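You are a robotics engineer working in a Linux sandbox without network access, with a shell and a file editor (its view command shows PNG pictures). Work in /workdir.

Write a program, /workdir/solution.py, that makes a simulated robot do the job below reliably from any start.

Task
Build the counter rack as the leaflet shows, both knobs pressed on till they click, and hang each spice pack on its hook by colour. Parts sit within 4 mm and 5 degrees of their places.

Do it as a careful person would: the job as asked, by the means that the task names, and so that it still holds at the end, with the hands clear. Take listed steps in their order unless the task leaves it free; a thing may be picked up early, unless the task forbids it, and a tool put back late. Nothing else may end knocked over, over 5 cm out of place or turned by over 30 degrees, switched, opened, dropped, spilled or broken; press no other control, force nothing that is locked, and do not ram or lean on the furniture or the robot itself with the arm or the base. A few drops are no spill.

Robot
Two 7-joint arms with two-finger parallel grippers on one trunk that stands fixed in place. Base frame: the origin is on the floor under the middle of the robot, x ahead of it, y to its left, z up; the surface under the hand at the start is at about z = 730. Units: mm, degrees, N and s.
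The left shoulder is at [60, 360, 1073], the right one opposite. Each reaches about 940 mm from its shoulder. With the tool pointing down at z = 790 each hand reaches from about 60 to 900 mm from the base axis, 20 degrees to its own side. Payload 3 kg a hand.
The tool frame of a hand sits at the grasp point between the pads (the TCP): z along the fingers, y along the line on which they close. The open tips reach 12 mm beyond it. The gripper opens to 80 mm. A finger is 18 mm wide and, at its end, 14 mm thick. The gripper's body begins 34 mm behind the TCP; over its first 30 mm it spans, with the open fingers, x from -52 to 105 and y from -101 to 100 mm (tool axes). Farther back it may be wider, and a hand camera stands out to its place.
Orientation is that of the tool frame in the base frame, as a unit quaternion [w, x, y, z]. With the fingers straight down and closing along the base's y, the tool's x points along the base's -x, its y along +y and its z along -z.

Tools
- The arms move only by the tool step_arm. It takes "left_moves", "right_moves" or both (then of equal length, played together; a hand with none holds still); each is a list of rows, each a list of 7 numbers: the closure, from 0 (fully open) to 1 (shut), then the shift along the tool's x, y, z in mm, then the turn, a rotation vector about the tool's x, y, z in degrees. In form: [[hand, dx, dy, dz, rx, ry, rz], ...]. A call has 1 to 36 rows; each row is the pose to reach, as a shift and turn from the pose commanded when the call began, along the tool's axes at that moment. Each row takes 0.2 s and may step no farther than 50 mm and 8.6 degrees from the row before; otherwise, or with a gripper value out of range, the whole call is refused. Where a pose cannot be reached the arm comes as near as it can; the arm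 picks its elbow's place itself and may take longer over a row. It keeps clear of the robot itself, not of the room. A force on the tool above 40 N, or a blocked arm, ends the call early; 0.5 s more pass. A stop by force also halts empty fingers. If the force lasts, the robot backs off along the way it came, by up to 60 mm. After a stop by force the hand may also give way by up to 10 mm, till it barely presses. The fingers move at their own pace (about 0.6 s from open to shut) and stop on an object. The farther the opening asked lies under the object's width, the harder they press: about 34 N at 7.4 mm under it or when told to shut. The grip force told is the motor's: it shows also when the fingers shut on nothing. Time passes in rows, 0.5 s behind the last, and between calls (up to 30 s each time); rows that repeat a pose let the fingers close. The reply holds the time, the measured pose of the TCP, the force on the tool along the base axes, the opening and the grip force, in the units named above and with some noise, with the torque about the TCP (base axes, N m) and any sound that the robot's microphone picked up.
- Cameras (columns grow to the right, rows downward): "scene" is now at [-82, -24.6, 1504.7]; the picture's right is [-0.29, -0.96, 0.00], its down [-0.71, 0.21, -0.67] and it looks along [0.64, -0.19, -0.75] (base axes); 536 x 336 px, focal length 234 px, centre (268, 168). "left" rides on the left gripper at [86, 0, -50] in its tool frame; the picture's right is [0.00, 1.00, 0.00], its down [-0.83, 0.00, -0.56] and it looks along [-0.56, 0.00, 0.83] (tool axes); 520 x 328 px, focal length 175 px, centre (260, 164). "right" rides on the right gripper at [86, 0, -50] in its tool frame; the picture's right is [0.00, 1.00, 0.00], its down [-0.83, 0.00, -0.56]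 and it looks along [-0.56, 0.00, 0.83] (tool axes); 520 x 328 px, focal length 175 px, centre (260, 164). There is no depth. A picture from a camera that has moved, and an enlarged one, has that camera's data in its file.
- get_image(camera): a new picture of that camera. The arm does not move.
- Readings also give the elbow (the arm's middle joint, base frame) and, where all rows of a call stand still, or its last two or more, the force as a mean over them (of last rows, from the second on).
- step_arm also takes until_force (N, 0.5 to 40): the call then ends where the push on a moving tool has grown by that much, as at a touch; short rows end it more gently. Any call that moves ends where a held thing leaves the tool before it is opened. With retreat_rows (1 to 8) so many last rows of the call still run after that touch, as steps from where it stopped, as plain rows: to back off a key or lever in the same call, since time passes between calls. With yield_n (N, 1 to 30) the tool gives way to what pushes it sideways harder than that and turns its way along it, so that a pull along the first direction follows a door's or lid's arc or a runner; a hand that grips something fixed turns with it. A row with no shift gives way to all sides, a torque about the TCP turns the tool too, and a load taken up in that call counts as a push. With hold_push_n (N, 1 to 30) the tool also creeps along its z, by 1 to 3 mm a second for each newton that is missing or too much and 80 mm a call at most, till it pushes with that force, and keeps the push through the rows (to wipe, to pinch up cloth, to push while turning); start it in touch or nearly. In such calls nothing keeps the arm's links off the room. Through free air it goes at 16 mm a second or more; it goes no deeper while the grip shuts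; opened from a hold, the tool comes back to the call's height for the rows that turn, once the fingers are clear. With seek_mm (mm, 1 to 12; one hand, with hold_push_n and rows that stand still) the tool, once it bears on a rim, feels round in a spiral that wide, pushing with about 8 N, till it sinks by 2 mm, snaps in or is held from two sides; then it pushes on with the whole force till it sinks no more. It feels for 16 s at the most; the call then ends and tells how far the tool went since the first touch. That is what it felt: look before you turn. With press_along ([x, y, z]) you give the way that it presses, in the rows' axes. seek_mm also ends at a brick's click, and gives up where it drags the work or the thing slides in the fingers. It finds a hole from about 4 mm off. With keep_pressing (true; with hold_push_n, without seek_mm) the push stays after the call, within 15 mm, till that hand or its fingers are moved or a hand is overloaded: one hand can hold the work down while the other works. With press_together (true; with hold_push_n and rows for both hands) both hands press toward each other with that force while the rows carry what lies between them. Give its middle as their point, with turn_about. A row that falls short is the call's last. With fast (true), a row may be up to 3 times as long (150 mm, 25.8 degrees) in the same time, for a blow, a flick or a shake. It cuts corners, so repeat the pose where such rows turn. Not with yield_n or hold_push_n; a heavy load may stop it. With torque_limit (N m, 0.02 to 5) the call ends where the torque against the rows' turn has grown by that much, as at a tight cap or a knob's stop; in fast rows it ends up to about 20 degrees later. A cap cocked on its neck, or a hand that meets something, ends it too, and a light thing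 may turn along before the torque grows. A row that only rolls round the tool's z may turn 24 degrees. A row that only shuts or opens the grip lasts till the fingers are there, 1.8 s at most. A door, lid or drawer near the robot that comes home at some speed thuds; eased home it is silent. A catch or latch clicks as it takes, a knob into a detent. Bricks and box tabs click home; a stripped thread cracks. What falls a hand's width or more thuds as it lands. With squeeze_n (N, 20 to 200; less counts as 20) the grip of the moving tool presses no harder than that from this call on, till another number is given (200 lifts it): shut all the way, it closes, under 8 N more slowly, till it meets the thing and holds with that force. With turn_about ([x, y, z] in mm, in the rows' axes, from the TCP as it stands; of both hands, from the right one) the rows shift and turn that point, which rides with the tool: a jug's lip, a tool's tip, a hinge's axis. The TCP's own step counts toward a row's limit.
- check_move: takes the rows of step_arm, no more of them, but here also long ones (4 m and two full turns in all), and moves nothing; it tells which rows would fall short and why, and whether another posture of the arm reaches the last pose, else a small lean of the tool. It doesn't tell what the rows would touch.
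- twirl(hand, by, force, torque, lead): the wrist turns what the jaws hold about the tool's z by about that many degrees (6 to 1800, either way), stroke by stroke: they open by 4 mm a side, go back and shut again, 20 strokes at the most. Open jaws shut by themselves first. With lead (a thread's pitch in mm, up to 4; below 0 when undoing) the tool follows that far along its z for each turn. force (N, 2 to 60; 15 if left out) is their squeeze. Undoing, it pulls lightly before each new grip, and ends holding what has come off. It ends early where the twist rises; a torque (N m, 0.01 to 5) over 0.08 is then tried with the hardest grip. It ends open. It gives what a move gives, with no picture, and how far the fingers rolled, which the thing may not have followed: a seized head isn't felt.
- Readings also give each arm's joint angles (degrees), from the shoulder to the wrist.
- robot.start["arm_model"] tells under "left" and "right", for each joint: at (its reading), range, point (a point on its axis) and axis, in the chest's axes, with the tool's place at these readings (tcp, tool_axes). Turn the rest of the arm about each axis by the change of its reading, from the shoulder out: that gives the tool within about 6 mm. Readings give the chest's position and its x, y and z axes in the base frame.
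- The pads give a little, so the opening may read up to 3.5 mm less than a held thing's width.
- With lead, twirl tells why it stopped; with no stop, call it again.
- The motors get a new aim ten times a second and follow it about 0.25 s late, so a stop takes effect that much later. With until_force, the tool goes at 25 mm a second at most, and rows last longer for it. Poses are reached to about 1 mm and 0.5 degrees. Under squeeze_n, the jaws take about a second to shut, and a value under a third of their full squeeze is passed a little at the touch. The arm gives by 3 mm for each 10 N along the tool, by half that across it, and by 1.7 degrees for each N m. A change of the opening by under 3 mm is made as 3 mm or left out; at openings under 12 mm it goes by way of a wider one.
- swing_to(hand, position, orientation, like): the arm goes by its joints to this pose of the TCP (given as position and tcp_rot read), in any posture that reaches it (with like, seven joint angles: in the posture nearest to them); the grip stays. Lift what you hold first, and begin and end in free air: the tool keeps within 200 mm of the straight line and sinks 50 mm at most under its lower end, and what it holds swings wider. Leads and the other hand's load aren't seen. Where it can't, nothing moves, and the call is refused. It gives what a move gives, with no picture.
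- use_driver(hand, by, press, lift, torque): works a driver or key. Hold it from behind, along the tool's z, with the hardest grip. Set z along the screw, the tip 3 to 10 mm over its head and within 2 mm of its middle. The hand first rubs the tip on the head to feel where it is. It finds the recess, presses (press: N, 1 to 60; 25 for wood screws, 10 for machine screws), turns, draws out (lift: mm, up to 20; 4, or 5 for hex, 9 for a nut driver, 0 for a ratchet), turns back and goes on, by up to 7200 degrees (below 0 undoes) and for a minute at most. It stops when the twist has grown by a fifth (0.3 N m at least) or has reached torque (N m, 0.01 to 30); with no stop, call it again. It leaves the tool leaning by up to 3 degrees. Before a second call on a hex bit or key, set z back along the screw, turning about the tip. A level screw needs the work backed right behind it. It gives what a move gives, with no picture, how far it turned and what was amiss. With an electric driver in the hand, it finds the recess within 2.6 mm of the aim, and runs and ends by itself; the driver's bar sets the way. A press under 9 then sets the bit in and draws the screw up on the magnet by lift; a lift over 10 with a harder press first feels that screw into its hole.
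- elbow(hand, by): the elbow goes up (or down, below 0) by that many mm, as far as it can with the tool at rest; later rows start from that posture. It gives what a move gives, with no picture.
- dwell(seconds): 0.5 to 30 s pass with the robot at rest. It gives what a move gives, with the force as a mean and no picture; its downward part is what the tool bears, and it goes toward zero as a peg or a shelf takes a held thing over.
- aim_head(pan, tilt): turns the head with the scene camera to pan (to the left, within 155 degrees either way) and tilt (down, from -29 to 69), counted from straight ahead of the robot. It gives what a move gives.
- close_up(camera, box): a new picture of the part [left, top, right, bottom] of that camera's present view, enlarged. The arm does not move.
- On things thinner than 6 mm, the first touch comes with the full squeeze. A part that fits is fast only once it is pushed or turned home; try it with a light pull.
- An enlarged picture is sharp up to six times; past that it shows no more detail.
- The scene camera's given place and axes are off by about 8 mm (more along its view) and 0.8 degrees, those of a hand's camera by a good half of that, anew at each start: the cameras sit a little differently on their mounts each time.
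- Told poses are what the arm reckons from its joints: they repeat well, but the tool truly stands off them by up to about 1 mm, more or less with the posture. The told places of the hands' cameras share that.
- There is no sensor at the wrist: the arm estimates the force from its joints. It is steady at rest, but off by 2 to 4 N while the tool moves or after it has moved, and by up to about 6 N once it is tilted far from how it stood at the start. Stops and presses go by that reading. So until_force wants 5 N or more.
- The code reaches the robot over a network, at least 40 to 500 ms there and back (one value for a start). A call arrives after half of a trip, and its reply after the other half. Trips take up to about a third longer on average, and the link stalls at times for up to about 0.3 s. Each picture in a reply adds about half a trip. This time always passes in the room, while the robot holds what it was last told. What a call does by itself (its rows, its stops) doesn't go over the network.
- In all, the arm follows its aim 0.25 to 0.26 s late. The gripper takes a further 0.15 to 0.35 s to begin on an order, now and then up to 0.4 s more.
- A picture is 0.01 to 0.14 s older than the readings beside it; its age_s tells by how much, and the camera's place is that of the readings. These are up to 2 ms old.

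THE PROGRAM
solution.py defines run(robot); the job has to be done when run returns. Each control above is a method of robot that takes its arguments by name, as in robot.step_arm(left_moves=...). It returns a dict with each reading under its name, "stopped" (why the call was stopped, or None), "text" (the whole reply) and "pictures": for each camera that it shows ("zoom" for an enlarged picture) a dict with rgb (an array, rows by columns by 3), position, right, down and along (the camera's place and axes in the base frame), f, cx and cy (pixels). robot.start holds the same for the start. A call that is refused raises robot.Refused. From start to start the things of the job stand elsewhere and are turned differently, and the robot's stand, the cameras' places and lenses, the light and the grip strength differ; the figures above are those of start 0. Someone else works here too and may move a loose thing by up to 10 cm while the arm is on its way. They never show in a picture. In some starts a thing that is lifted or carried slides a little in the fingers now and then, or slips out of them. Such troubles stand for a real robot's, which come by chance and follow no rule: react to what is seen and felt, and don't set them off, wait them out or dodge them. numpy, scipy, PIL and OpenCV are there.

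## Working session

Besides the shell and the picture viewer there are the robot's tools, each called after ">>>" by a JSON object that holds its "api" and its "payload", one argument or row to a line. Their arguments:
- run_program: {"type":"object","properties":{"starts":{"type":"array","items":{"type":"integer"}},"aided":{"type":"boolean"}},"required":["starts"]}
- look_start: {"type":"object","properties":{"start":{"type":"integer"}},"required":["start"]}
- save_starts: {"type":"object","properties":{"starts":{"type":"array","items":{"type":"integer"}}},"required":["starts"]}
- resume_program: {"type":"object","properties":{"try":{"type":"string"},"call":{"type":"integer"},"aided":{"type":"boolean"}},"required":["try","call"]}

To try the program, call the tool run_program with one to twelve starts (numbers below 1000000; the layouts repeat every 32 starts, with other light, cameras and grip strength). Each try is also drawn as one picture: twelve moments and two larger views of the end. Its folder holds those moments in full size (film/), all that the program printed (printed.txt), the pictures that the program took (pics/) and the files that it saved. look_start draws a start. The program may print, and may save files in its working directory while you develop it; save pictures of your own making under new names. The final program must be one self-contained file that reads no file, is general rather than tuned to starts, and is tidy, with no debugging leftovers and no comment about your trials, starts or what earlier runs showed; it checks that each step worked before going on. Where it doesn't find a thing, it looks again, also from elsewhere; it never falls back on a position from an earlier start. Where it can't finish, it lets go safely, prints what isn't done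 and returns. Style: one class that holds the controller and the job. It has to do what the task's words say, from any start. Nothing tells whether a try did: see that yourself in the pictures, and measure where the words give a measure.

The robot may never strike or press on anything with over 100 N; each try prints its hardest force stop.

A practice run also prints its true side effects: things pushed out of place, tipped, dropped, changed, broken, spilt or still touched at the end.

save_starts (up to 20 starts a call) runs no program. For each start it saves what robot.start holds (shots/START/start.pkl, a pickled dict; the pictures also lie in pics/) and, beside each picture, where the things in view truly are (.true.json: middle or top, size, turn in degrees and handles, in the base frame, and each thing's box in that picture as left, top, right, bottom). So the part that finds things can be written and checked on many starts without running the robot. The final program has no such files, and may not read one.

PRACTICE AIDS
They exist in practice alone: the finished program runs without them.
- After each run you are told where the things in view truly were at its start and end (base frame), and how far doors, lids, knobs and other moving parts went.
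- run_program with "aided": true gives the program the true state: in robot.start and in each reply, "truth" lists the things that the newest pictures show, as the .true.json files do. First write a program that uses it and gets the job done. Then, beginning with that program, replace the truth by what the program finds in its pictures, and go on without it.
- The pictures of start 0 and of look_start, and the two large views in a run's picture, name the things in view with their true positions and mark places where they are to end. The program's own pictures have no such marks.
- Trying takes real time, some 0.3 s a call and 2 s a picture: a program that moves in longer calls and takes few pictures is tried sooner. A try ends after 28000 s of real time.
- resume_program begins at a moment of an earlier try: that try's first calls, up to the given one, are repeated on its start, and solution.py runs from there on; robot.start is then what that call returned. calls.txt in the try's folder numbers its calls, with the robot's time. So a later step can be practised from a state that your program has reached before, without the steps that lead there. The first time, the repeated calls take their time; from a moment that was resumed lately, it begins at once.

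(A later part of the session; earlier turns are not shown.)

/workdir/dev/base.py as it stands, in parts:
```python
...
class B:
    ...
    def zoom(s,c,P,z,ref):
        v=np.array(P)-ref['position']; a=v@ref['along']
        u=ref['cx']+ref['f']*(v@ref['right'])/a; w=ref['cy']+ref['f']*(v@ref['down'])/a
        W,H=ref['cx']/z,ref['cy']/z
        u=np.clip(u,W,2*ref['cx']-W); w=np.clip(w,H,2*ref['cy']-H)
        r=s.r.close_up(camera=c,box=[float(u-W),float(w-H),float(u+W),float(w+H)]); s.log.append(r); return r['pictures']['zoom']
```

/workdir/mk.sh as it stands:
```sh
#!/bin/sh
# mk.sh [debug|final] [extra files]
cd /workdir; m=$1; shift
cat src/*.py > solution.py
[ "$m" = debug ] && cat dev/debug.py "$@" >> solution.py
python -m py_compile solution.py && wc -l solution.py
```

>>> {"api": "resume_program", "payload": {
  "try": "037_start229",
  "call": 473,
  "aided": true
}}

```text
start 229: the program ran to its end; ended at 1099 s after 42 calls; force stops 0; side effects: none; picture: runs/040_start229/film.png
truly, at the start (base frame, mm): rack post middle [670.0, -65.0, 833.0], turned -90.0 degrees; rack post middle [670.0, -495.0, 833.0], turned -90.0 degrees; hook rail middle [433.0, -312.0, 764.0], turned 115.0 degrees; display hook middle [623.0, -37.0, 745.0], turned 81.0 degrees; pepper pack middle [510.0, -520.0, 802.0], turned -90.0 degrees; display hook middle [477.0, -15.0, 748.0], turned -68.0 degrees; turmeric pack middle [600.0, -520.0, 802.0], turned -90.0 degrees; display hook middle [607.0, 67.0, 745.0], turned 32.0 degrees; chilli pack middle [510.0, -608.0, 802.0], turned -90.0 degrees; display hook middle [570.0, 143.0, 745.0], turned 80.0 degrees; cinnamon pack middle [600.0, -608.0, 802.0], turned -90.0 degrees; card sign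 middle [705.0, -280.0, 767.0], turned -90.0 degrees; post knob middle [417.0, -26.0, 750.0], turned 176.0 degrees; post knob middle [435.0, -485.0, 750.0], turned -90.0 degrees; rack foot middle [597.0, -280.0, 763.0], turned -90.0 degrees; counter rack work board middle [555.0, -280.0, 753.0], turned -90.0 degrees
truly, at the end (base frame, mm): rack post middle [625.0, -140.0, 838.0], turned -49.0 degrees; rack post middle [624.0, -420.0, 838.0], turned 36.0 degrees; hook rail middle [624.0, -280.0, 921.0], turned -90.0 degrees; display hook middle [593.0, -311.0, 918.0], turned -90.0 degrees; pepper pack middle [592.0, -183.0, 871.0], turned -91.0 degrees; display hook middle [593.0, -375.0, 918.0], turned -90.0 degrees; turmeric pack middle [592.0, -247.0, 871.0], turned -90.0 degrees; display hook middle [593.0, -248.0, 918.0], turned -90.0 degrees; chilli pack middle [591.0, -312.0, 871.0], turned -91.0 degrees; display hook middle [594.0, -183.0, 918.0], turned -90.0 degrees; cinnamon pack middle [590.0, -375.0, 871.0], turned -91.0 degrees; card sign middle [703.0, -438.0, 767.0], turned -90.0 degrees; post knob middle [623.0, -140.0, 930.0], turned -93.0 degrees
start post 624,838 t1; post 624,838 t1; rail 624,921 t2; hook 594,918 t7; pack 594,871 t1; hook 594,918 t7; pack 593,871 t1; hook 594,918 t7; pack 593,871 t1; hook 594,918 t7; pack 592,871 t1; sign 703,767 t5; knob 623,930 t1; knob 623,930 t1
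before post 624,838 t1; post 624,838 t1; rail 624,921 t2; hook 594,918 t7; pack 594,871 t1; hook 594,918 t7; pack 593,871 t1; hook 594,918 t7; pack 593,871 t1; hook 594,918 t7; pack 592,871 t1; sign 703,767 t5; knob 623,930 t1; knob 623,930 t1
after post 625,837 t0; post 625,837 t0; rail 625,921 t2; hook 595,918 t7; pack 595,871 t1; hook 595,918 t7; pack 594,871 t1; hook 595,918 t7; pack 594,871 t1; hook 595,918 t7; pack 594,871 t1; sign 703,767 t5; knob 624,930 t0; knob 624,930 t0
held1 post 625,837 t0; post 625,837 t1; rail 625,921 t2; hook 595,918 t7; pack 594,871 t1; hook 595,918 t7; pack 594,872 t1; hook 595,919 t2; pack 593,871 t1; hook 595,918 t7; pack 593,871 t1; sign 703,767 t5; knob 624,930 t0; knob 624,930 t1
held3 post 625,837 t0; post 626,837 t0; rail 626,921 t2; hook 596,918 t6; pack 594,871 t1; hook 596,920 t2; pack 594,871 t1; hook 595,918 t6; pack 594,871 t1; hook 595,918 t6; pack 594,873 t1; sign 703,767 t5; knob 625,930 t0; knob 626,930 t0
pressed post 625,838 t1; post 624,838 t1; rail 624,921 t2; hook 593,918 t7; pack 592,871 t1; hook 593,918 t7; pack 592,871 t1; hook 593,918 t7; pack 591,871 t1; hook 594,918 t7; pack 590,871 t1; sign 703,767 t5; knob 623,930 t1; knob 623,930 t1
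later post 625,838 t1; post 624,838 t1; rail 624,921 t2; hook 593,918 t7; pack 592,871 t1; hook 593,918 t7; pack 592,871 t1; hook 593,918 t7; pack 591,871 t1; hook 594,918 t7; pack 590,871 t1; sign 703,767 t5; knob 623,930 t1; knob 623,930 t1
later post 625,838 t1; post 624,838 t1; rail 624,921 t2; hook 593,918 t7; pack 592,871 t1; hook 593,918 t7; pack 592,871 t1; hook 593,918 t7; pack 591,871 t1; hook 594,918 t7; pack 590,871 t1; sign 703,767 t5; knob 623,930 t1; knob 623,930 t1
189s cpu 5 short
```

```bash
cd /workdir && cp -r src src_041 && ./mk.sh final && awk 'length>120' solution.py; grep -n "print(\|open(\|pickle\|truth\|^import\|^from" solution.py; grep -n "#" solution.py | cut -c1-140; grep -n -i "trial\|debug\|earlier\|start [0-9]\| runs\b" solution.py; python -m pyflakes solution.py 2>&1 | head; sed -n 1,20p solution.py; md5sum solution.py
```

```text
1989 solution.py
10:from collections import Counter
11:from contextlib import contextmanager, suppress
12:from functools import lru_cache
13:from itertools import product, takewhile
14:from types import SimpleNamespace as Bag
16:import cv2
17:import numpy as np
18:from scipy.spatial import ConvexHull, cKDTree
19:from scipy.spatial.transform import Rotation
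1983:            print(f'Not done: {undone} ({mishap or "no good grip was found"}).')
1985:            print('The rack is built and the packs hang on it.')
22:# ---------------------------------------------------------------- poses
102:# ---------------------------------------------------------------- arms
162:# ---------------------------------------------------------------- solid models
246:# ---------------------------------------------------------------- fitting models to edges
452:# ---------------------------------------------------------------- searching by colour
742:# ---------------------------------------------------------------- the kit
760:# Behind the board the leaflet leans on its stand; on the wall there is a shelf above it and a lower one to its left.
873:# ---------------------------------------------------------------- room for the hand
1222:# ---------------------------------------------------------------- the robot at work
1244:    # ------------------------------------------------------------ what is where
1285:    # ------------------------------------------------------------ moving
1409:    # ------------------------------------------------------------ looking
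1622:            # Its long edges fit just as well when it has slid along them.
1655:    # ------------------------------------------------------------ handling a part
1814:    # ------------------------------------------------------------ the job
1840:            # Its lower edge is easily mistaken for its shadow, so the upper one tells if it stands in its holder.
1886:            leeway = 70 if part.kind is SIGN else 20  # The sign, held by one end, may droop.
573:def climb(places, cost, pivot, steps, trials, dice):
576:        sixes = dice.normal(size=(trials, 6)) * steps * (dice.random((trials, 6)) < 0.6)
579:        costs = cost(tried.reshape(-1, 4, 4)).reshape(len(places), trials)
1176:        way, runs = (board @ spin(z=heading))[:3, 0], [0]
1177:        while (runs[-1] < 70 and apply(inverse(board), spot + runs[-1] * way)[0] > -170
1179:            runs.append(runs[-1] + 10)
python3.13: No module named pyflakes
"""Builds the counter rack from its kit and hangs the spice packs on it.

Every part has a small solid model. The hand cameras find the parts by colour and fit the models to
the edges that they see: on the board, in the fingers and on the rack. Each part is fetched, measured
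in the grip, put in and looked at again; one that slips or sits wrongly is found and fetched anew.

Poses are 4 x 4 matrices, in mm and degrees. The rack's frame lies on the work board under the middle
of the foot, with x toward the back, y to the left and z up. A part in its place has the same axes.
"""
from collections import Counter
from contextlib import contextmanager, suppress
from functools import lru_cache
from itertools import product, takewhile
from types import SimpleNamespace as Bag

import cv2
import numpy as np
from scipy.spatial import ConvexHull, cKDTree
from scipy.spatial.transform import Rotation

0fe72982d31005532f3117bfb785a9bd  solution.py
```

>>> {"api": "run_program", "payload": {
  "starts": [232,233,234,235,236,237,238,239,240,241,242,243]
}}

```text
start 232: the program ran to its end; ended at 1114 s after 532 calls; force stops 0; side effects: none; picture: runs/041_start232/film.png
truly, at the start (base frame, mm): rack post middle [670.0, -115.0, 833.0], turned -90.0 degrees; rack post middle [670.0, -545.0, 833.0], turned -90.0 degrees; hook rail middle [438.0, -261.0, 765.0], turned -83.0 degrees; display hook middle [567.0, -79.0, 748.0], turned -124.0 degrees; pepper pack middle [510.0, -570.0, 802.0], turned -90.0 degrees; display hook middle [435.0, -22.0, 745.0], turned -12.0 degrees; turmeric pack middle [600.0, -570.0, 802.0], turned -90.0 degrees; display hook middle [540.0, -18.0, 745.0], turned -91.0 degrees; chilli pack middle [510.0, -658.0, 802.0], turned -90.0 degrees; display hook middle [492.0, 80.0, 745.0], turned 162.0 degrees; cinnamon pack middle [600.0, -658.0, 802.0], turned -90.0 degrees; card sign middle [705.0, -330.0, 767.0], turned -90.0 degrees; post knob middle [379.0, -66.0, 750.0], turned 171.0 degrees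; post knob middle [397.0, -564.0, 750.0], turned -84.0 degrees; counter rack work board middle [555.0, -330.0, 753.0], turned -90.0 degrees; rack foot middle [598.0, -330.0, 763.0], turned -90.0 degrees
truly, at the end (base frame, mm): rack post middle [625.0, -190.0, 837.0], turned -25.0 degrees; rack post middle [625.0, -470.0, 837.0], turned 55.0 degrees; hook rail middle [625.0, -330.0, 921.0], turned -90.0 degrees; display hook middle [595.0, -426.0, 918.0], turned -90.0 degrees; pepper pack middle [592.0, -233.0, 871.0], turned -90.0 degrees; display hook middle [595.0, -361.0, 918.0], turned -90.0 degrees; turmeric pack middle [593.0, -298.0, 871.0], turned -88.0 degrees; display hook middle [595.0, -297.0, 918.0], turned -90.0 degrees; chilli pack middle [593.0, -360.0, 871.0], turned -90.0 degrees; display hook middle [595.0, -233.0, 918.0], turned -90.0 degrees; cinnamon pack middle [595.0, -426.0, 871.0], turned -91.0 degrees; card sign middle [632.0, -329.0, 948.0], turned -90.0 degrees; post knob middle [625.0, -190.0, 930.0], turned 178.0 degrees; post knob middle [625.0, -470.0, 930.0], turned -11.0 degrees
truly, parts that move: kitchen scale tare button slides from 0 (shut) to 2 (open) mm: -0 at the start, -0 to -0 on the way, -0 at the end
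The rack is built and the packs hang on it.

start 233: the program ran to its end; ended at 1045 s after 593 calls; force stops 0; side effects: none; picture: runs/041_start233/film.png
truly, at the start (base frame, mm): rack post middle [620.0, -65.0, 833.0], turned -90.0 degrees; rack post middle [620.0, -495.0, 833.0], turned -90.0 degrees; hook rail middle [396.0, -280.0, 765.0], turned -90.0 degrees; display hook middle [502.0, -79.0, 745.0], turned -61.0 degrees; pepper pack middle [460.0, -520.0, 802.0], turned -90.0 degrees; display hook middle [368.0, 73.0, 745.0], turned -70.0 degrees; turmeric pack middle [550.0, -520.0, 802.0], turned -90.0 degrees; display hook middle [603.0, 110.0, 745.0], turned 155.0 degrees; chilli pack middle [460.0, -608.0, 802.0], turned -90.0 degrees; display hook middle [476.0, 105.0, 745.0], turned -38.0 degrees; cinnamon pack middle [550.0, -608.0, 802.0], turned -90.0 degrees; card sign middle [655.0, -280.0, 767.0], turned -90.0 degrees; post knob middle [343.0, -36.0, 750.0], turned 140.0 degrees; post knob middle [377.0, -463.0, 750.0], turned -78.0 degrees; rack foot middle [548.0, -280.0, 763.0], turned -90.0 degrees; counter rack work board middle [505.0, -280.0, 753.0], turned -90.0 degrees
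truly, at the end (base frame, mm): rack post middle [574.0, -140.0, 837.0], turned -76.0 degrees; rack post middle [575.0, -420.0, 837.0], turned 67.0 degrees; hook rail middle [574.0, -280.0, 921.0], turned -90.0 degrees; display hook middle [544.0, -247.0, 918.0], turned -90.0 degrees; pepper pack middle [542.0, -184.0, 871.0], turned -90.0 degrees; display hook middle [545.0, -376.0, 918.0], turned -90.0 degrees; turmeric pack middle [542.0, -248.0, 871.0], turned -90.0 degrees; display hook middle [544.0, -311.0, 918.0], turned -90.0 degrees; chilli pack middle [542.0, -311.0, 871.0], turned -90.0 degrees; display hook middle [544.0, -184.0, 918.0], turned -90.0 degrees; cinnamon pack middle [542.0, -376.0, 871.0], turned -90.0 degrees; card sign middle [582.0, -280.0, 948.0], turned -90.0 degrees; post knob middle [574.0, -140.0, 930.0], turned 163.0 degrees; post knob middle [575.0, -420.0, 930.0], turned 6.0 degrees
The rack is built and the packs hang on it.

start 234: the program ran to its end; ended at 3814 s after 2090 calls; force stops 0; side effects: rack post a on the floor; rack knob b on the floor; rack rail on the floor; picture: runs/041_start234/film.png
truly, at the start (base frame, mm): rack post middle [720.0, -115.0, 833.0], turned -90.0 degrees; rack post middle [720.0, -545.0, 833.0], turned -90.0 degrees; hook rail middle [539.0, -348.0, 757.0], turned 79.0 degrees; display hook middle [675.0, -102.0, 748.0], turned 87.0 degrees; pepper pack middle [560.0, -570.0, 802.0], turned -90.0 degrees; display hook middle [528.0, -60.0, 745.0], turned 29.0 degrees; turmeric pack middle [650.0, -570.0, 802.0], turned -90.0 degrees; display hook middle [666.0, -28.0, 745.0], turned -79.0 degrees; chilli pack middle [560.0, -658.0, 802.0], turned -90.0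 degrees; display hook middle [605.0, 60.0, 745.0], turned -146.0 degrees; cinnamon pack middle [650.0, -658.0, 802.0], turned -90.0 degrees; card sign middle [755.0, -330.0, 767.0], turned -90.0 degrees; post knob middle [457.0, -95.0, 750.0], turned 41.0 degrees; post knob middle [477.0, -605.0, 750.0], turned -2.0 degrees; counter rack work board middle [605.0, -330.0, 753.0], turned -90.0 degrees; rack foot middle [647.0, -330.0, 763.0], turned -90.0 degrees
truly, at the end (base frame, mm): rack post middle [147.0, -482.0, 7.0], turned 91.0 degrees; rack post middle [881.0, -354.0, 739.0], turned -147.0 degrees; hook rail middle [602.0, -4.0, 17.0], turned 104.0 degrees; display hook middle [759.0, -296.0, 754.0], turned -178.0 degrees; pepper pack middle [513.0, -292.0, 749.0], turned -50.0 degrees; display hook middle [780.0, -283.0, 748.0], turned 165.0 degrees; turmeric pack middle [562.0, -338.0, 762.0], turned -93.0 degrees; display hook middle [621.0, -324.0, 766.0], turned -62.0 degrees; chilli pack middle [685.0, -322.0, 761.0], turned -49.0 degrees; display hook middle [626.0, -234.0, 787.0], turned 132.0 degrees; cinnamon pack middle [556.0, -437.0, 754.0], turned -110.0 degrees; card sign middle [687.0, -358.0, 767.0], turned -125.0 degrees; post knob middle [805.0, -407.0, 740.0], turned -106.0 degrees
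truly, parts that move: kitchen scale tare button slides from 0 (shut) to 2 (open) mm: -0 at the start, -0 to -0 on the way, -0 at the end
Not done: left post, right post, rail, left knob, right knob, hook 2, hook 3, hook 1, hook 4, green pack, yellow pack, red pack, blue pack, sign (the part is not to be found).

start 235: the program ran to its end; ended at 1368 s after 691 calls; force stops 0; side effects: none; picture: runs/041_start235/film.png
truly, at the start (base frame, mm): rack post middle [620.0, -15.0, 833.0], turned -90.0 degrees; rack post middle [620.0, -445.0, 833.0], turned -90.0 degrees; hook rail middle [334.0, -427.0, 757.0], turned 91.0 degrees; display hook middle [531.0, -5.0, 756.0], turned -90.0 degrees; pepper pack middle [460.0, -470.0, 802.0], turned -90.0 degrees; display hook middle [446.0, 50.0, 756.0], turned -90.0 degrees; turmeric pack middle [550.0, -470.0, 802.0], turned -90.0 degrees; display hook middle [571.0, 76.0, 745.0], turned -96.0 degrees; chilli pack middle [460.0, -558.0, 802.0], turned -90.0 degrees; display hook middle [540.0, 153.0, 745.0], turned 159.0 degrees; cinnamon pack middle [550.0, -558.0, 802.0], turned -90.0 degrees; card sign middle [655.0, -230.0, 767.0], turned -90.0 degrees; post knob middle [351.0, -66.0, 750.0], turned 173.0 degrees; post knob middle [439.0, -390.0, 750.0], turned -49.0 degrees; kitchen scale tare button middle [664.0, 395.0, 779.0], slid to -0.0 (shut 0.0, open 2.0); rack foot middle [548.0, -230.0, 763.0], turned -90.0 degrees
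truly, at the end (base frame, mm): rack post middle [574.0, -90.0, 838.0], turned -143.0 degrees; rack post middle [574.0, -370.0, 838.0], turned -34.0 degrees; hook rail middle [573.0, -230.0, 921.0], turned -90.0 degrees; display hook middle [543.0, -197.0, 918.0], turned -90.0 degrees; pepper pack middle [543.0, -133.0, 871.0], turned -90.0 degrees; display hook middle [543.0, -261.0, 918.0], turned -90.0 degrees; turmeric pack middle [536.0, -198.0, 870.0], turned -90.0 degrees; display hook middle [543.0, -133.0, 918.0], turned -90.0 degrees; chilli pack middle [544.0, -260.0, 871.0], turned -90.0 degrees; display hook middle [543.0, -325.0, 918.0], turned -90.0 degrees; cinnamon pack middle [544.0, -323.0, 871.0], turned -90.0 degrees; card sign middle [579.0, -230.0, 948.0], turned -90.0 degrees; post knob middle [573.0, -90.0, 930.0], turned -146.0 degrees; post knob middle [573.0, -370.0, 930.0], turned -10.0 degrees
truly, parts that move: kitchen scale tare button slides from 0 (shut) to 2 (open) mm: -0 at the start, -0 to -0 on the way, -0 at the end
The rack is built and the packs hang on it.

start 236: the program ran to its end; ended at 993 s after 508 calls; force stops 0; side effects: none; picture: runs/041_start236/film.png
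truly, at the start (base frame, mm): rack post middle [770.0, -165.0, 833.0], turned -90.0 degrees; rack post middle [770.0, -595.0, 833.0], turned -90.0 degrees; hook rail middle [518.0, -383.0, 763.0], turned 101.0 degrees; display hook middle [681.0, -155.0, 756.0], turned -90.0 degrees; pepper pack middle [610.0, -620.0, 802.0], turned -90.0 degrees; display hook middle [609.0, -153.0, 745.0], turned -11.0 degrees; turmeric pack middle [700.0, -620.0, 802.0], turned -90.0 degrees; display hook middle [690.0, -92.0, 745.0], turned 3.0 degrees; chilli pack middle [610.0, -708.0, 802.0], turned -90.0 degrees; display hook middle [574.0, -10.0, 745.0], turned 150.0 degrees; cinnamon pack middle [700.0, -708.0, 802.0], turned -90.0 degrees; card sign middle [805.0, -380.0, 767.0], turned -90.0 degrees; post knob middle [502.0, -165.0, 750.0], turned 64.0 degrees; post knob middle [479.0, -647.0, 750.0], turned -69.0 degrees; counter rack work board middle [655.0, -380.0, 753.0], turned -90.0 degrees; rack foot middle [698.0, -380.0, 763.0], turned -90.0 degrees
truly, at the end (base frame, mm): rack post middle [725.0, -240.0, 837.0], turned -12.0 degrees; rack post middle [725.0, -520.0, 837.0], turned -30.0 degrees; hook rail middle [724.0, -380.0, 921.0], turned -90.0 degrees; display hook middle [694.0, -348.0, 918.0], turned -90.0 degrees; pepper pack middle [691.0, -284.0, 871.0], turned -91.0 degrees; display hook middle [694.0, -412.0, 918.0], turned -90.0 degrees; turmeric pack middle [693.0, -348.0, 871.0], turned -90.0 degrees; display hook middle [694.0, -285.0, 918.0], turned -90.0 degrees; chilli pack middle [692.0, -412.0, 871.0], turned -90.0 degrees; display hook middle [694.0, -476.0, 918.0], turned -90.0 degrees; cinnamon pack middle [692.0, -476.0,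 871.0], turned -90.0 degrees; card sign middle [731.0, -380.0, 948.0], turned -90.0 degrees; post knob middle [724.0, -240.0, 930.0], turned 118.0 degrees; post knob middle [724.0, -520.0, 930.0], turned 10.0 degrees
truly, parts that move: kitchen scale tare button slides from 0 (shut) to 2 (open) mm: -0 at the start, -0 to -0 on the way, -0 at the end
The rack is built and the packs hang on it.

start 237: the program ran to its end; ended at 950 s after 516 calls; force stops 0; side effects: none; picture: runs/041_start237/film.png
truly, at the start (base frame, mm): rack post middle [720.0, -65.0, 833.0], turned -90.0 degrees; rack post middle [720.0, -495.0, 833.0], turned -90.0 degrees; hook rail middle [540.0, -304.0, 757.0], turned -80.0 degrees; display hook middle [631.0, -55.0, 756.0], turned -90.0 degrees; pepper pack middle [560.0, -520.0, 802.0], turned -90.0 degrees; display hook middle [563.0, -5.0, 753.0], turned -169.0 degrees; turmeric pack middle [650.0, -520.0, 802.0], turned -90.0 degrees; display hook middle [632.0, -4.0, 745.0], turned 35.0 degrees; chilli pack middle [560.0, -608.0, 802.0], turned -90.0 degrees; display hook middle [568.0, 75.0, 753.0], turned -50.0 degrees; cinnamon pack middle [650.0, -608.0, 802.0], turned -90.0 degrees; card sign middle [755.0, -280.0, 767.0], turned -90.0 degrees; post knob middle [454.0, -70.0, 750.0], turned 82.0 degrees; post knob middle [463.0, -382.0, 750.0], turned 144.0 degrees; counter rack work board middle [605.0, -280.0, 753.0], turned -90.0 degrees; rack foot middle [647.0, -280.0, 763.0], turned -90.0 degrees
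truly, at the end (base frame, mm): rack post middle [675.0, -140.0, 837.0], turned 67.0 degrees; rack post middle [675.0, -420.0, 837.0], turned -34.0 degrees; hook rail middle [675.0, -280.0, 921.0], turned -90.0 degrees; display hook middle [645.0, -248.0, 918.0], turned -90.0 degrees; pepper pack middle [643.0, -183.0, 871.0], turned -90.0 degrees; display hook middle [645.0, -312.0, 918.0], turned -90.0 degrees; turmeric pack middle [643.0, -248.0, 871.0], turned -90.0 degrees; display hook middle [645.0, -377.0, 918.0], turned -90.0 degrees; chilli pack middle [644.0, -312.0, 871.0], turned -90.0 degrees; display hook middle [645.0, -184.0, 918.0], turned -90.0 degrees; cinnamon pack middle [642.0, -377.0, 871.0], turned -90.0 degrees; card sign middle [682.0, -280.0, 948.0], turned -90.0 degrees; post knob middle [675.0, -420.0, 930.0], turned 114.0 degrees; post knob middle [675.0, -140.0, 930.0], turned -88.0 degrees
truly, parts that move: kitchen scale tare button slides from 0 (shut) to 2 (open) mm: -0 at the start, -0 to -0 on the way, -0 at the end
The rack is built and the packs hang on it.

start 238: the program ran to its end; ended at 872 s after 510 calls; force stops 0; side effects: none; picture: runs/041_start238/film.png
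truly, at the start (base frame, mm): rack post middle [620.0, -65.0, 833.0], turned -90.0 degrees; rack post middle [620.0, -495.0, 833.0], turned -90.0 degrees; hook rail middle [448.0, -292.0, 757.0], turned 93.0 degrees; display hook middle [528.0, -67.0, 753.0], turned 122.0 degrees; pepper pack middle [460.0, -520.0, 802.0], turned -90.0 degrees; display hook middle [392.0, 49.0, 745.0], turned -53.0 degrees; turmeric pack middle [550.0, -520.0, 802.0], turned -90.0 degrees; display hook middle [506.0, 7.0, 745.0], turned -19.0 degrees; chilli pack middle [460.0, -608.0, 802.0], turned -90.0 degrees; display hook middle [452.0, 114.0, 745.0], turned -86.0 degrees; cinnamon pack middle [550.0, -608.0, 802.0], turned -90.0 degrees; card sign middle [655.0, -280.0, 767.0], turned -90.0 degrees; post knob middle [362.0, -94.0, 750.0], turned 65.0 degrees; post knob middle [366.0, -536.0, 750.0], turned -80.0 degrees; counter rack work board middle [505.0, -280.0, 753.0], turned -90.0 degrees; rack foot middle [548.0, -280.0, 763.0], turned -90.0 degrees
truly, at the end (base frame, mm): rack post middle [574.0, -140.0, 837.0], turned 30.0 degrees; rack post middle [575.0, -420.0, 837.0], turned 56.0 degrees; hook rail middle [574.0, -280.0, 921.0], turned -90.0 degrees; display hook middle [545.0, -376.0, 918.0], turned -90.0 degrees; pepper pack middle [544.0, -183.0, 871.0], turned -90.0 degrees; display hook middle [544.0, -312.0, 918.0], turned -90.0 degrees; turmeric pack middle [544.0, -248.0, 871.0], turned -89.0 degrees; display hook middle [544.0, -248.0, 918.0], turned -90.0 degrees; chilli pack middle [544.0, -313.0, 871.0], turned -90.0 degrees; display hook middle [544.0, -183.0, 918.0], turned -90.0 degrees; cinnamon pack middle [543.0, -376.0, 871.0],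 turned -90.0 degrees; card sign middle [582.0, -279.0, 948.0], turned -90.0 degrees; post knob middle [574.0, -140.0, 930.0], turned 108.0 degrees; post knob middle [575.0, -420.0, 930.0], turned 11.0 degrees
truly, parts that move: kitchen scale tare button slides from 0 (shut) to 2 (open) mm: -0 at the start, -0 to -0 on the way, -0 at the end
The rack is built and the packs hang on it.

start 239: the program ran to its end; ended at 1226 s after 695 calls; force stops 0; side effects: none; picture: runs/041_start239/film.png
truly, at the start (base frame, mm): rack post middle [520.0, -15.0, 833.0], turned -90.0 degrees; rack post middle [520.0, -445.0, 833.0], turned -90.0 degrees; hook rail middle [329.0, -171.0, 757.0], turned -88.0 degrees; display hook middle [431.0, -5.0, 756.0], turned -90.0 degrees; pepper pack middle [360.0, -470.0, 802.0], turned -90.0 degrees; display hook middle [346.0, 50.0, 756.0], turned -90.0 degrees; turmeric pack middle [450.0, -470.0, 802.0], turned -90.0 degrees; display hook middle [467.0, 71.0, 745.0], turned -75.0 degrees; chilli pack middle [360.0, -558.0, 802.0], turned -90.0 degrees; display hook middle [366.0, 177.0, 745.0], turned 173.0 degrees; cinnamon pack middle [450.0, -558.0, 802.0], turned -90.0 degrees; card sign middle [555.0, -230.0, 767.0], turned -90.0 degrees; post knob middle [313.0, 13.0, 750.0], turned 42.0 degrees; post knob middle [274.0, -371.0, 750.0], turned -96.0 degrees; counter rack leaflet middle [711.0, -257.0, 863.0], turned -89.0 degrees; rack foot middle [447.0, -230.0, 763.0], turned -90.0 degrees
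truly, at the end (base frame, mm): rack post middle [475.0, -90.0, 837.0], turned 29.0 degrees; rack post middle [475.0, -370.0, 837.0], turned 40.0 degrees; hook rail middle [475.0, -230.0, 921.0], turned -90.0 degrees; display hook middle [444.0, -135.0, 918.0], turned -90.0 degrees; pepper pack middle [441.0, -134.0, 871.0], turned -90.0 degrees; display hook middle [445.0, -198.0, 918.0], turned -90.0 degrees; turmeric pack middle [442.0, -198.0, 871.0], turned -90.0 degrees; display hook middle [445.0, -263.0, 918.0], turned -90.0 degrees; chilli pack middle [443.0, -263.0, 871.0], turned -89.0 degrees; display hook middle [445.0, -326.0, 918.0], turned -90.0 degrees; cinnamon pack middle [443.0, -326.0, 871.0], turned -90.0 degrees; card sign middle [482.0, -231.0, 948.0], turned -90.0 degrees; post knob middle [474.0, -90.0, 930.0], turned 97.0 degrees; post knob middle [475.0, -370.0, 930.0], turned -76.0 degrees; marker pen middle [560.0, 580.0, 769.0], turned -172.0 degrees
truly, parts that move: kitchen scale tare button slides from 0 (shut) to 2 (open) mm: -0 at the start, -0 to -0 on the way, -0 at the end
The rack is built and the packs hang on it.

start 240: the program ran to its end; ended at 936 s after 487 calls; force stops 0; side effects: none; picture: runs/041_start240/film.png
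truly, at the start (base frame, mm): rack post middle [570.0, -65.0, 833.0], turned -90.0 degrees; rack post middle [570.0, -495.0, 833.0], turned -90.0 degrees; hook rail middle [346.0, -280.0, 765.0], turned -90.0 degrees; display hook middle [481.0, -55.0, 756.0], turned -90.0 degrees; pepper pack middle [410.0, -520.0, 802.0], turned -90.0 degrees; display hook middle [415.0, -3.0, 752.0], turned -128.0 degrees; turmeric pack middle [500.0, -520.0, 802.0], turned -90.0 degrees; display hook middle [589.0, 64.0, 745.0], turned -162.0 degrees; chilli pack middle [410.0, -608.0, 802.0], turned -90.0 degrees; display hook middle [431.0, 120.0, 745.0], turned -37.0 degrees; cinnamon pack middle [500.0, -608.0, 802.0], turned -90.0 degrees; card sign middle [605.0, -280.0, 767.0], turned -90.0 degrees; post knob middle [378.0, -96.0, 750.0], turned 98.0 degrees; rack foot middle [497.0, -280.0, 763.0], turned -90.0 degrees; counter rack work board middle [455.0, -280.0, 753.0], turned -90.0 degrees; counter rack leaflet middle [757.0, -270.0, 863.0], turned -91.0 degrees
truly, at the end (base frame, mm): rack post middle [525.0, -140.0, 837.0], turned 19.0 degrees; rack post middle [524.0, -420.0, 837.0], turned 30.0 degrees; hook rail middle [524.0, -280.0, 921.0], turned -90.0 degrees; display hook middle [494.0, -248.0, 918.0], turned -90.0 degrees; pepper pack middle [493.0, -184.0, 871.0], turned -89.0 degrees; turmeric pack middle [494.0, -248.0, 871.0], turned -90.0 degrees; display hook middle [494.0, -184.0, 918.0], turned -90.0 degrees; chilli pack middle [493.0, -312.0, 871.0], turned -90.0 degrees; display hook middle [494.0, -376.0, 918.0], turned -90.0 degrees; cinnamon pack middle [493.0, -377.0, 871.0], turned -90.0 degrees; card sign middle [531.0, -279.0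, 948.0], turned -90.0 degrees; post knob middle [525.0, -140.0, 930.0], turned 127.0 degrees; post knob middle [524.0, -420.0, 930.0], turned 104.0 degrees; label card middle [600.0, 705.0, 761.0], its own corners [[566.0, 736.0, 760.0], [584.0, 661.0, 760.0], [635.0, 673.0, 760.0], [616.0, 749.0, 760.0]], 100% lying open; label card middle [600.0, 805.0, 761.0], its own corners [[583.0, 848.0, 760.0], [567.0, 772.0, 760.0], [618.0, 761.0, 760.0], [634.0, 837.0, 760.0]], 100% lying open
truly, parts that move: kitchen scale tare button slides from 0 (shut) to 2 (open) mm: -0 at the start, -0 to -0 on the way, -0 at the end
The rack is built and the packs hang on it.

start 241: the program ran to its end; ended at 1038 s after 578 calls; force stops 0; side effects: none; picture: runs/041_start241/film.png
truly, at the start (base frame, mm): rack post middle [670.0, -115.0, 833.0], turned -90.0 degrees; rack post middle [670.0, -545.0, 833.0], turned -90.0 degrees; hook rail middle [431.0, -307.0, 764.0], turned 75.0 degrees; display hook middle [581.0, -105.0, 756.0], turned -90.0 degrees; pepper pack middle [510.0, -570.0, 802.0], turned -90.0 degrees; display hook middle [578.0, 67.0, 745.0], turned 137.0 degrees; turmeric pack middle [600.0, -570.0, 802.0], turned -90.0 degrees; display hook middle [601.0, -80.0, 748.0], turned 48.0 degrees; chilli pack middle [510.0, -658.0, 802.0], turned -90.0 degrees; display hook middle [483.0, 72.0, 745.0], turned -62.0 degrees; cinnamon pack middle [600.0, -658.0, 802.0], turned -90.0 degrees; card sign middle [705.0, -330.0, 767.0], turned -90.0 degrees; post knob middle [425.0, -115.0, 750.0], turned -40.0 degrees; post knob middle [384.0, -509.0, 750.0], turned -149.0 degrees; counter rack work board middle [555.0, -330.0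, 753.0], turned -90.0 degrees; rack foot middle [598.0, -330.0, 763.0], turned -90.0 degrees
truly, at the end (base frame, mm): rack post middle [624.0, -190.0, 837.0], turned 61.0 degrees; rack post middle [625.0, -470.0, 837.0], turned -30.0 degrees; hook rail middle [624.0, -329.0, 921.0], turned -90.0 degrees; display hook middle [594.0, -298.0, 918.0], turned -90.0 degrees; pepper pack middle [593.0, -233.0, 871.0], turned -90.0 degrees; display hook middle [594.0, -361.0, 918.0], turned -90.0 degrees; turmeric pack middle [594.0, -297.0, 871.0], turned -90.0 degrees; display hook middle [594.0, -426.0, 918.0], turned -90.0 degrees; chilli pack middle [593.0, -361.0, 871.0], turned -90.0 degrees; display hook middle [594.0, -233.0, 918.0], turned -90.0 degrees; cinnamon pack middle [594.0, -426.0, 871.0], turned -90.0 degrees; card sign middle [631.0, -329.0, 948.0], turned -90.0 degrees; post knob middle [624.0, -190.0, 930.0], turned 2.0 degrees; post knob middle [624.0, -470.0, 930.0], turned -81.0 degrees
truly, parts that move: kitchen scale tare button slides from 0 (shut) to 2 (open) mm: -0 at the start, -0 to -0 on the way, -0 at the end
The rack is built and the packs hang on it.

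start 242: the program ran to its end; ended at 1031 s after 523 calls; force stops 0; side effects: none; picture: runs/041_start242/film.png
truly, at the start (base frame, mm): rack post middle [620.0, -15.0, 833.0], turned -90.0 degrees; rack post middle [620.0, -445.0, 833.0], turned -90.0 degrees; hook rail middle [396.0, -230.0, 765.0], turned -90.0 degrees; display hook middle [495.0, -32.0, 745.0], turned -95.0 degrees; pepper pack middle [460.0, -470.0, 802.0], turned -90.0 degrees; display hook middle [463.0, 39.0, 753.0], turned -168.0 degrees; turmeric pack middle [550.0, -470.0, 802.0], turned -90.0 degrees; display hook middle [561.0, 69.0, 745.0], turned 48.0 degrees; chilli pack middle [460.0, -558.0, 802.0], turned -90.0 degrees; display hook middle [485.0, 142.0, 745.0], turned -144.0 degrees; cinnamon pack middle [550.0, -558.0, 802.0], turned -90.0 degrees; card sign middle [655.0, -230.0, 767.0], turned -90.0 degrees; post knob middle [437.0, -99.0, 750.0], turned 35.0 degrees; post knob middle [329.0, -483.0, 750.0], turned -156.0 degrees; rack foot middle [548.0, -230.0, 763.0], turned -90.0 degrees; counter rack work board middle [505.0, -230.0, 753.0], turned -90.0 degrees
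truly, at the end (base frame, mm): rack post middle [574.0, -90.0, 837.0], turned 4.0 degrees; rack post middle [575.0, -370.0, 837.0], turned 56.0 degrees; hook rail middle [575.0, -230.0, 921.0], turned -90.0 degrees; display hook middle [545.0, -261.0, 918.0], turned -90.0 degrees; pepper pack middle [543.0, -134.0, 871.0], turned -90.0 degrees; display hook middle [544.0, -198.0, 918.0], turned -90.0 degrees; turmeric pack middle [542.0, -197.0, 871.0], turned -90.0 degrees; display hook middle [545.0, -325.0, 918.0], turned -90.0 degrees; chilli pack middle [540.0, -261.0, 871.0], turned -88.0 degrees; display hook middle [544.0, -134.0, 918.0], turned -90.0 degrees; cinnamon pack middle [543.0, -325.0, 871.0], turned -90.0 degrees; card sign middle [581.0, -229.0, 948.0], turned -90.0 degrees; post knob middle [574.0, -90.0, 930.0], turned 70.0 degrees; post knob middle [575.0, -370.0, 930.0], turned -32.0 degrees
truly, parts that move: kitchen scale tare button slides from 0 (shut) to 2 (open) mm: -0 at the start, -0 to -0 on the way, -0 at the end
The rack is built and the packs hang on it.

start 243: the program ran to its end; ended at 1423 s after 692 calls; force stops 0; side effects: none; picture: runs/041_start243/film.png
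truly, at the start (base frame, mm): rack post middle [670.0, -115.0, 833.0], turned -90.0 degrees; rack post middle [670.0, -545.0, 833.0], turned -90.0 degrees; hook rail middle [384.0, -281.0, 757.0], turned -86.0 degrees; display hook middle [574.0, -113.0, 753.0], turned 89.0 degrees; pepper pack middle [510.0, -570.0, 802.0], turned -90.0 degrees; display hook middle [496.0, -50.0, 756.0], turned -90.0 degrees; turmeric pack middle [600.0, -570.0, 802.0], turned -90.0 degrees; display hook middle [596.0, -11.0, 745.0], turned 92.0 degrees; chilli pack middle [510.0, -658.0, 802.0], turned -90.0 degrees; display hook middle [489.0, 20.0, 745.0], turned 25.0 degrees; cinnamon pack middle [600.0, -658.0, 802.0], turned -90.0 degrees; card sign middle [705.0, -330.0, 767.0], turned -90.0 degrees; post knob middle [461.0, -208.0, 750.0], turned 42.0 degrees; post knob middle [428.0, -470.0, 750.0], turned -106.0 degrees; counter rack work board middle [555.0, -330.0, 753.0], turned -90.0 degrees; rack foot middle [598.0, -330.0, 763.0], turned -90.0 degrees
truly, at the end (base frame, mm): rack post middle [624.0, -190.0, 838.0], turned 53.0 degrees; rack post middle [624.0, -470.0, 838.0], turned 76.0 degrees; hook rail middle [623.0, -330.0, 921.0], turned -90.0 degrees; display hook middle [593.0, -298.0, 918.0], turned -90.0 degrees; pepper pack middle [593.0, -234.0, 871.0], turned -90.0 degrees; display hook middle [593.0, -362.0, 918.0], turned -90.0 degrees; turmeric pack middle [594.0, -298.0, 871.0], turned -90.0 degrees; display hook middle [593.0, -234.0, 918.0], turned -90.0 degrees; chilli pack middle [591.0, -362.0, 871.0], turned -90.0 degrees; display hook middle [593.0, -426.0, 918.0], turned -90.0 degrees; cinnamon pack middle [591.0, -426.0, 871.0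], turned -91.0 degrees; card sign middle [682.0, -348.0, 752.0], turned -90.0 degrees; post knob middle [623.0, -190.0, 930.0], turned 81.0 degrees; post knob middle [622.0, -470.0, 930.0], turned 4.0 degrees
truly, parts that move: kitchen scale tare button slides from 0 (shut) to 2 (open) mm: -0 at the start, -0 to -0 on the way, -0 at the end
Not done: sign (the hand cannot get at the part).
```

```bash
cd /workdir; for s in 234 235 243; do ls runs/041_start$s/pics | grep -c png; done; ls runs/041_start234/pics | head -8; ls runs/041_start234/film; ls -la --time-style=full-iso runs/041_start23{2,3,4,5}/film.png runs/041_start243/film.png
```

```text
989
276
263
000_left.json
000_left.png
000_right.json
000_right.png
000_scene.json
000_scene.png
008_zoom.json
008_zoom.png
00_0s.png
01_76s.png
02_157s.png
03_336s.png
04_539s.png
05_988s.png
06_1231s.png
07_1690s.png
08_2104s.png
09_2876s.png
10_3361s.png
11_3814s.png
-rw-r--r-- 1 agent agent 1527175 1970-01-01 00:00:00.000000000 +0000 runs/041_start232/film.png
-rw-r--r-- 1 agent agent 1517702 1970-01-01 00:00:00.000000000 +0000 runs/041_start233/film.png
-rw-r--r-- 1 agent agent 1475391 1970-01-01 00:00:00.000000000 +0000 runs/041_start234/film.png
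-rw-r--r-- 1 agent agent 1551073 1970-01-01 00:00:00.000000000 +0000 runs/041_start235/film.png
-rw-r--r-- 1 agent agent 1513275 1970-01-01 00:00:00.000000000 +0000 runs/041_start243/film.png
```

View /workdir/runs/041_start234/film.png

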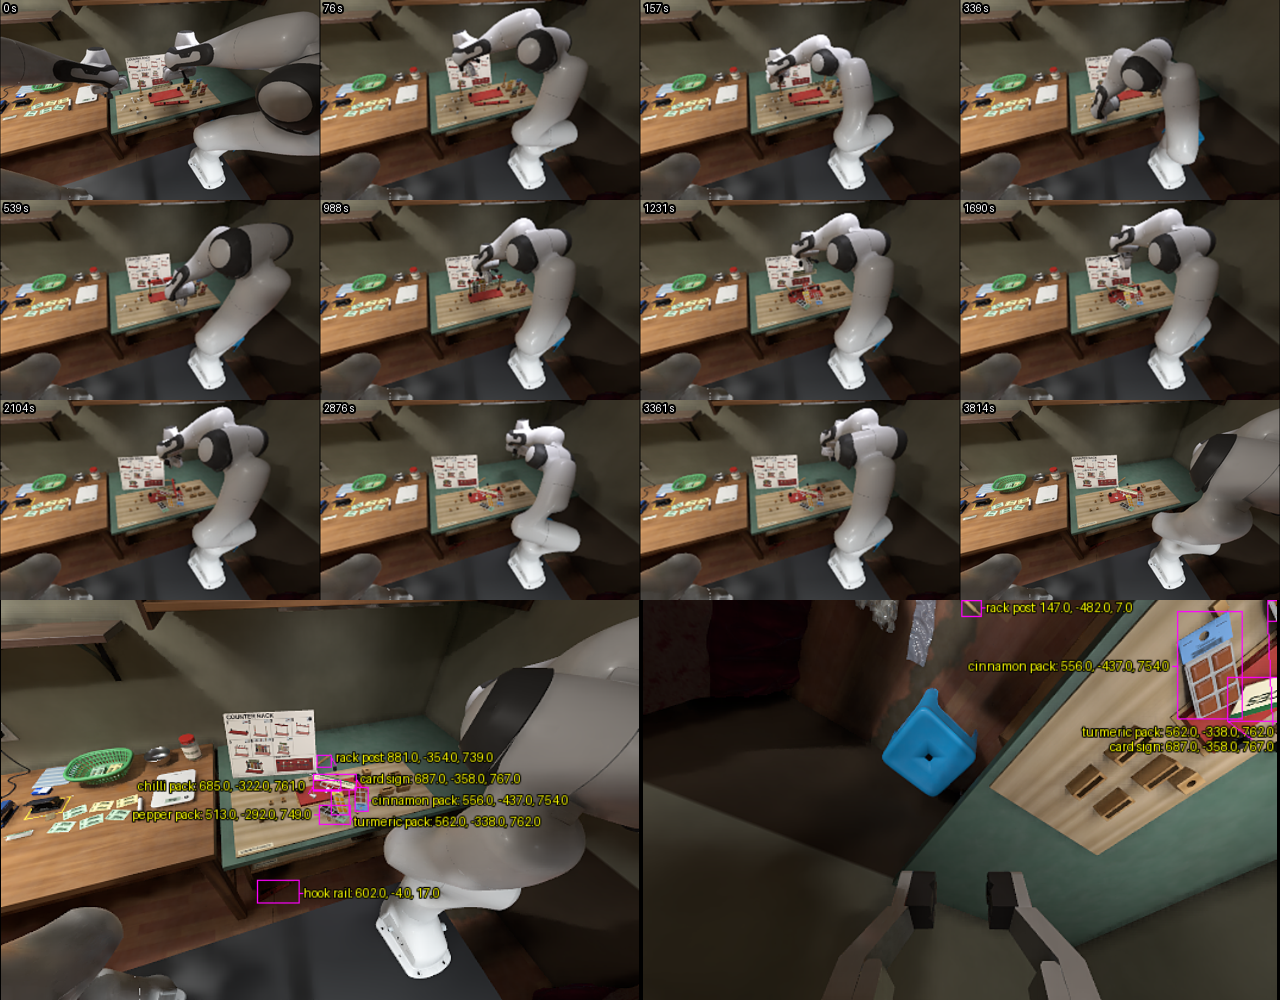

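```bash
cd /workdir && cat > /tmp/sheet.py <<'E'
import sys,glob,os
from PIL import Image,ImageDraw
d,t0,t1,out=sys.argv[1],float(sys.argv[2]),float(sys.argv[3]),sys.argv[4]
T={int(l.split()[0]):float(l.split()[1]) for l in open(d+'/calls.txt')}
fs=sorted((int(os.path.basename(f).split('_')[0]),f) for f in glob.glob(d+'/pics/*zoom.png'))
fs=[(n,f) for n,f in fs if t0<=T.get(n,0)<=t1][:48]
W,H=260,164;M=Image.new('RGB',(W*8,H*((len(fs)+7)//8)))
for k,(n,f) in enumerate(fs):
    im=Image.open(f).convert('RGB').resize((W,H)); ImageDraw.Draw(im).text((2,2),f'{n} {T[n]:.0f}s',fill='yellow'); M.paste(im,(k%8*W,k//8*H))
M.save(out)
E
python /tmp/sheet.py runs/041_start234 900 1200 /tmp/a.png; python /tmp/sheet.py runs/041_start243 830 1300 /tmp/b.png; awk '$2>900 && $2<1100 {printf "%s %s %s; ", $1,$2,substr($4,1,5)}' runs/041_start234/calls.txt
```

```text
450 900.9 step_; 451 902.7 step_; 452 905.0 step_; 453 905.2 close; 454 905.6 close; 455 908.7 step_; 456 908.8 close; 457 917.9 step_; 458 918.0 close; 459 918.4 close; 460 920.3 step_; 461 921.3 step_; 462 922.1 step_; 463 923.0 step_; 464 924.6 step_; 465 925.8 step_; 466 927.5 step_; 467 929.0 step_; 468 930.1 step_; 469 930.2 close; 470 930.6 close; 471 936.5 step_; 472 936.6 close; 473 936.9 close; 474 941.1 step_; 475 944.7 step_; 476 946.0 step_; 477 947.2 step_; 478 947.4 close; 479 947.7 close; 480 949.0 close; 481 951.7 step_; 482 951.8 close; 483 955.2 step_; 484 955.4 close; 485 961.9 step_; 486 962.2 close; 487 962.5 close; 488 964.2 step_; 489 965.0 step_; 490 965.9 step_; 491 967.5 step_; 492 968.7 step_; 493 971.6 step_; 494 974.7 step_; 495 975.8 step_; 496 976.0 close; 497 976.4 close; 498 980.8 step_; 499 980.9 close; 500 981.1 close; 501 987.8 step_; 502 989.0 step_; 503 990.3 step_; 504 990.5 close; 505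 990.8 close; 506 995.2 step_; 507 995.3 close; 508 995.7 close; 509 999.4 step_; 510 999.5 close; 511 1010.5 step_; 512 1010.7 close; 513 1010.9 close; 514 1012.2 step_; 515 1013.0 step_; 516 1014.7 step_; 517 1016.3 step_; 518 1018.6 step_; 519 1022.0 step_; 520 1023.1 step_; 521 1023.3 close; 522 1023.7 close; 523 1029.8 step_; 524 1030.0 close; 525 1030.3 close; 526 1034.4 step_; 527 1035.2 step_; 528 1036.0 step_; 529 1039.7 step_; 530 1041.0 step_; 531 1042.2 step_; 532 1042.3 close; 533 1042.6 close; 534 1046.9 step_; 535 1047.1 close; 536 1047.3 close; 537 1050.1 step_; 538 1051.9 swing; 539 1052.0 close; 540 1057.8 step_; 541 1058.0 close; 542 1058.3 close; 543 1060.4 step_; 544 1061.2 step_; 545 1063.0 step_; 546 1064.2 step_; 547 1067.2 step_; 548 1070.0 step_; 549 1071.2 step_; 550 1071.4 close; 551 1071.7 close; 552 1074.7 step_; 553 1075.6 step_; 554 1075.7 close; 555 1076.0 close; 556 1078.7 step_; 557 1079.5 step_; 558 1080.4 step_; 559 1084.0 step_; 560 1085.3 step_; 561 1086.5 step_; 562 1086.7 close; 563 1086.9 close; 564 1088.2 close; 565 1090.2 step_; 566 1090.4 close; 567 1094.8 step_; 568 1095.0 close; 
```

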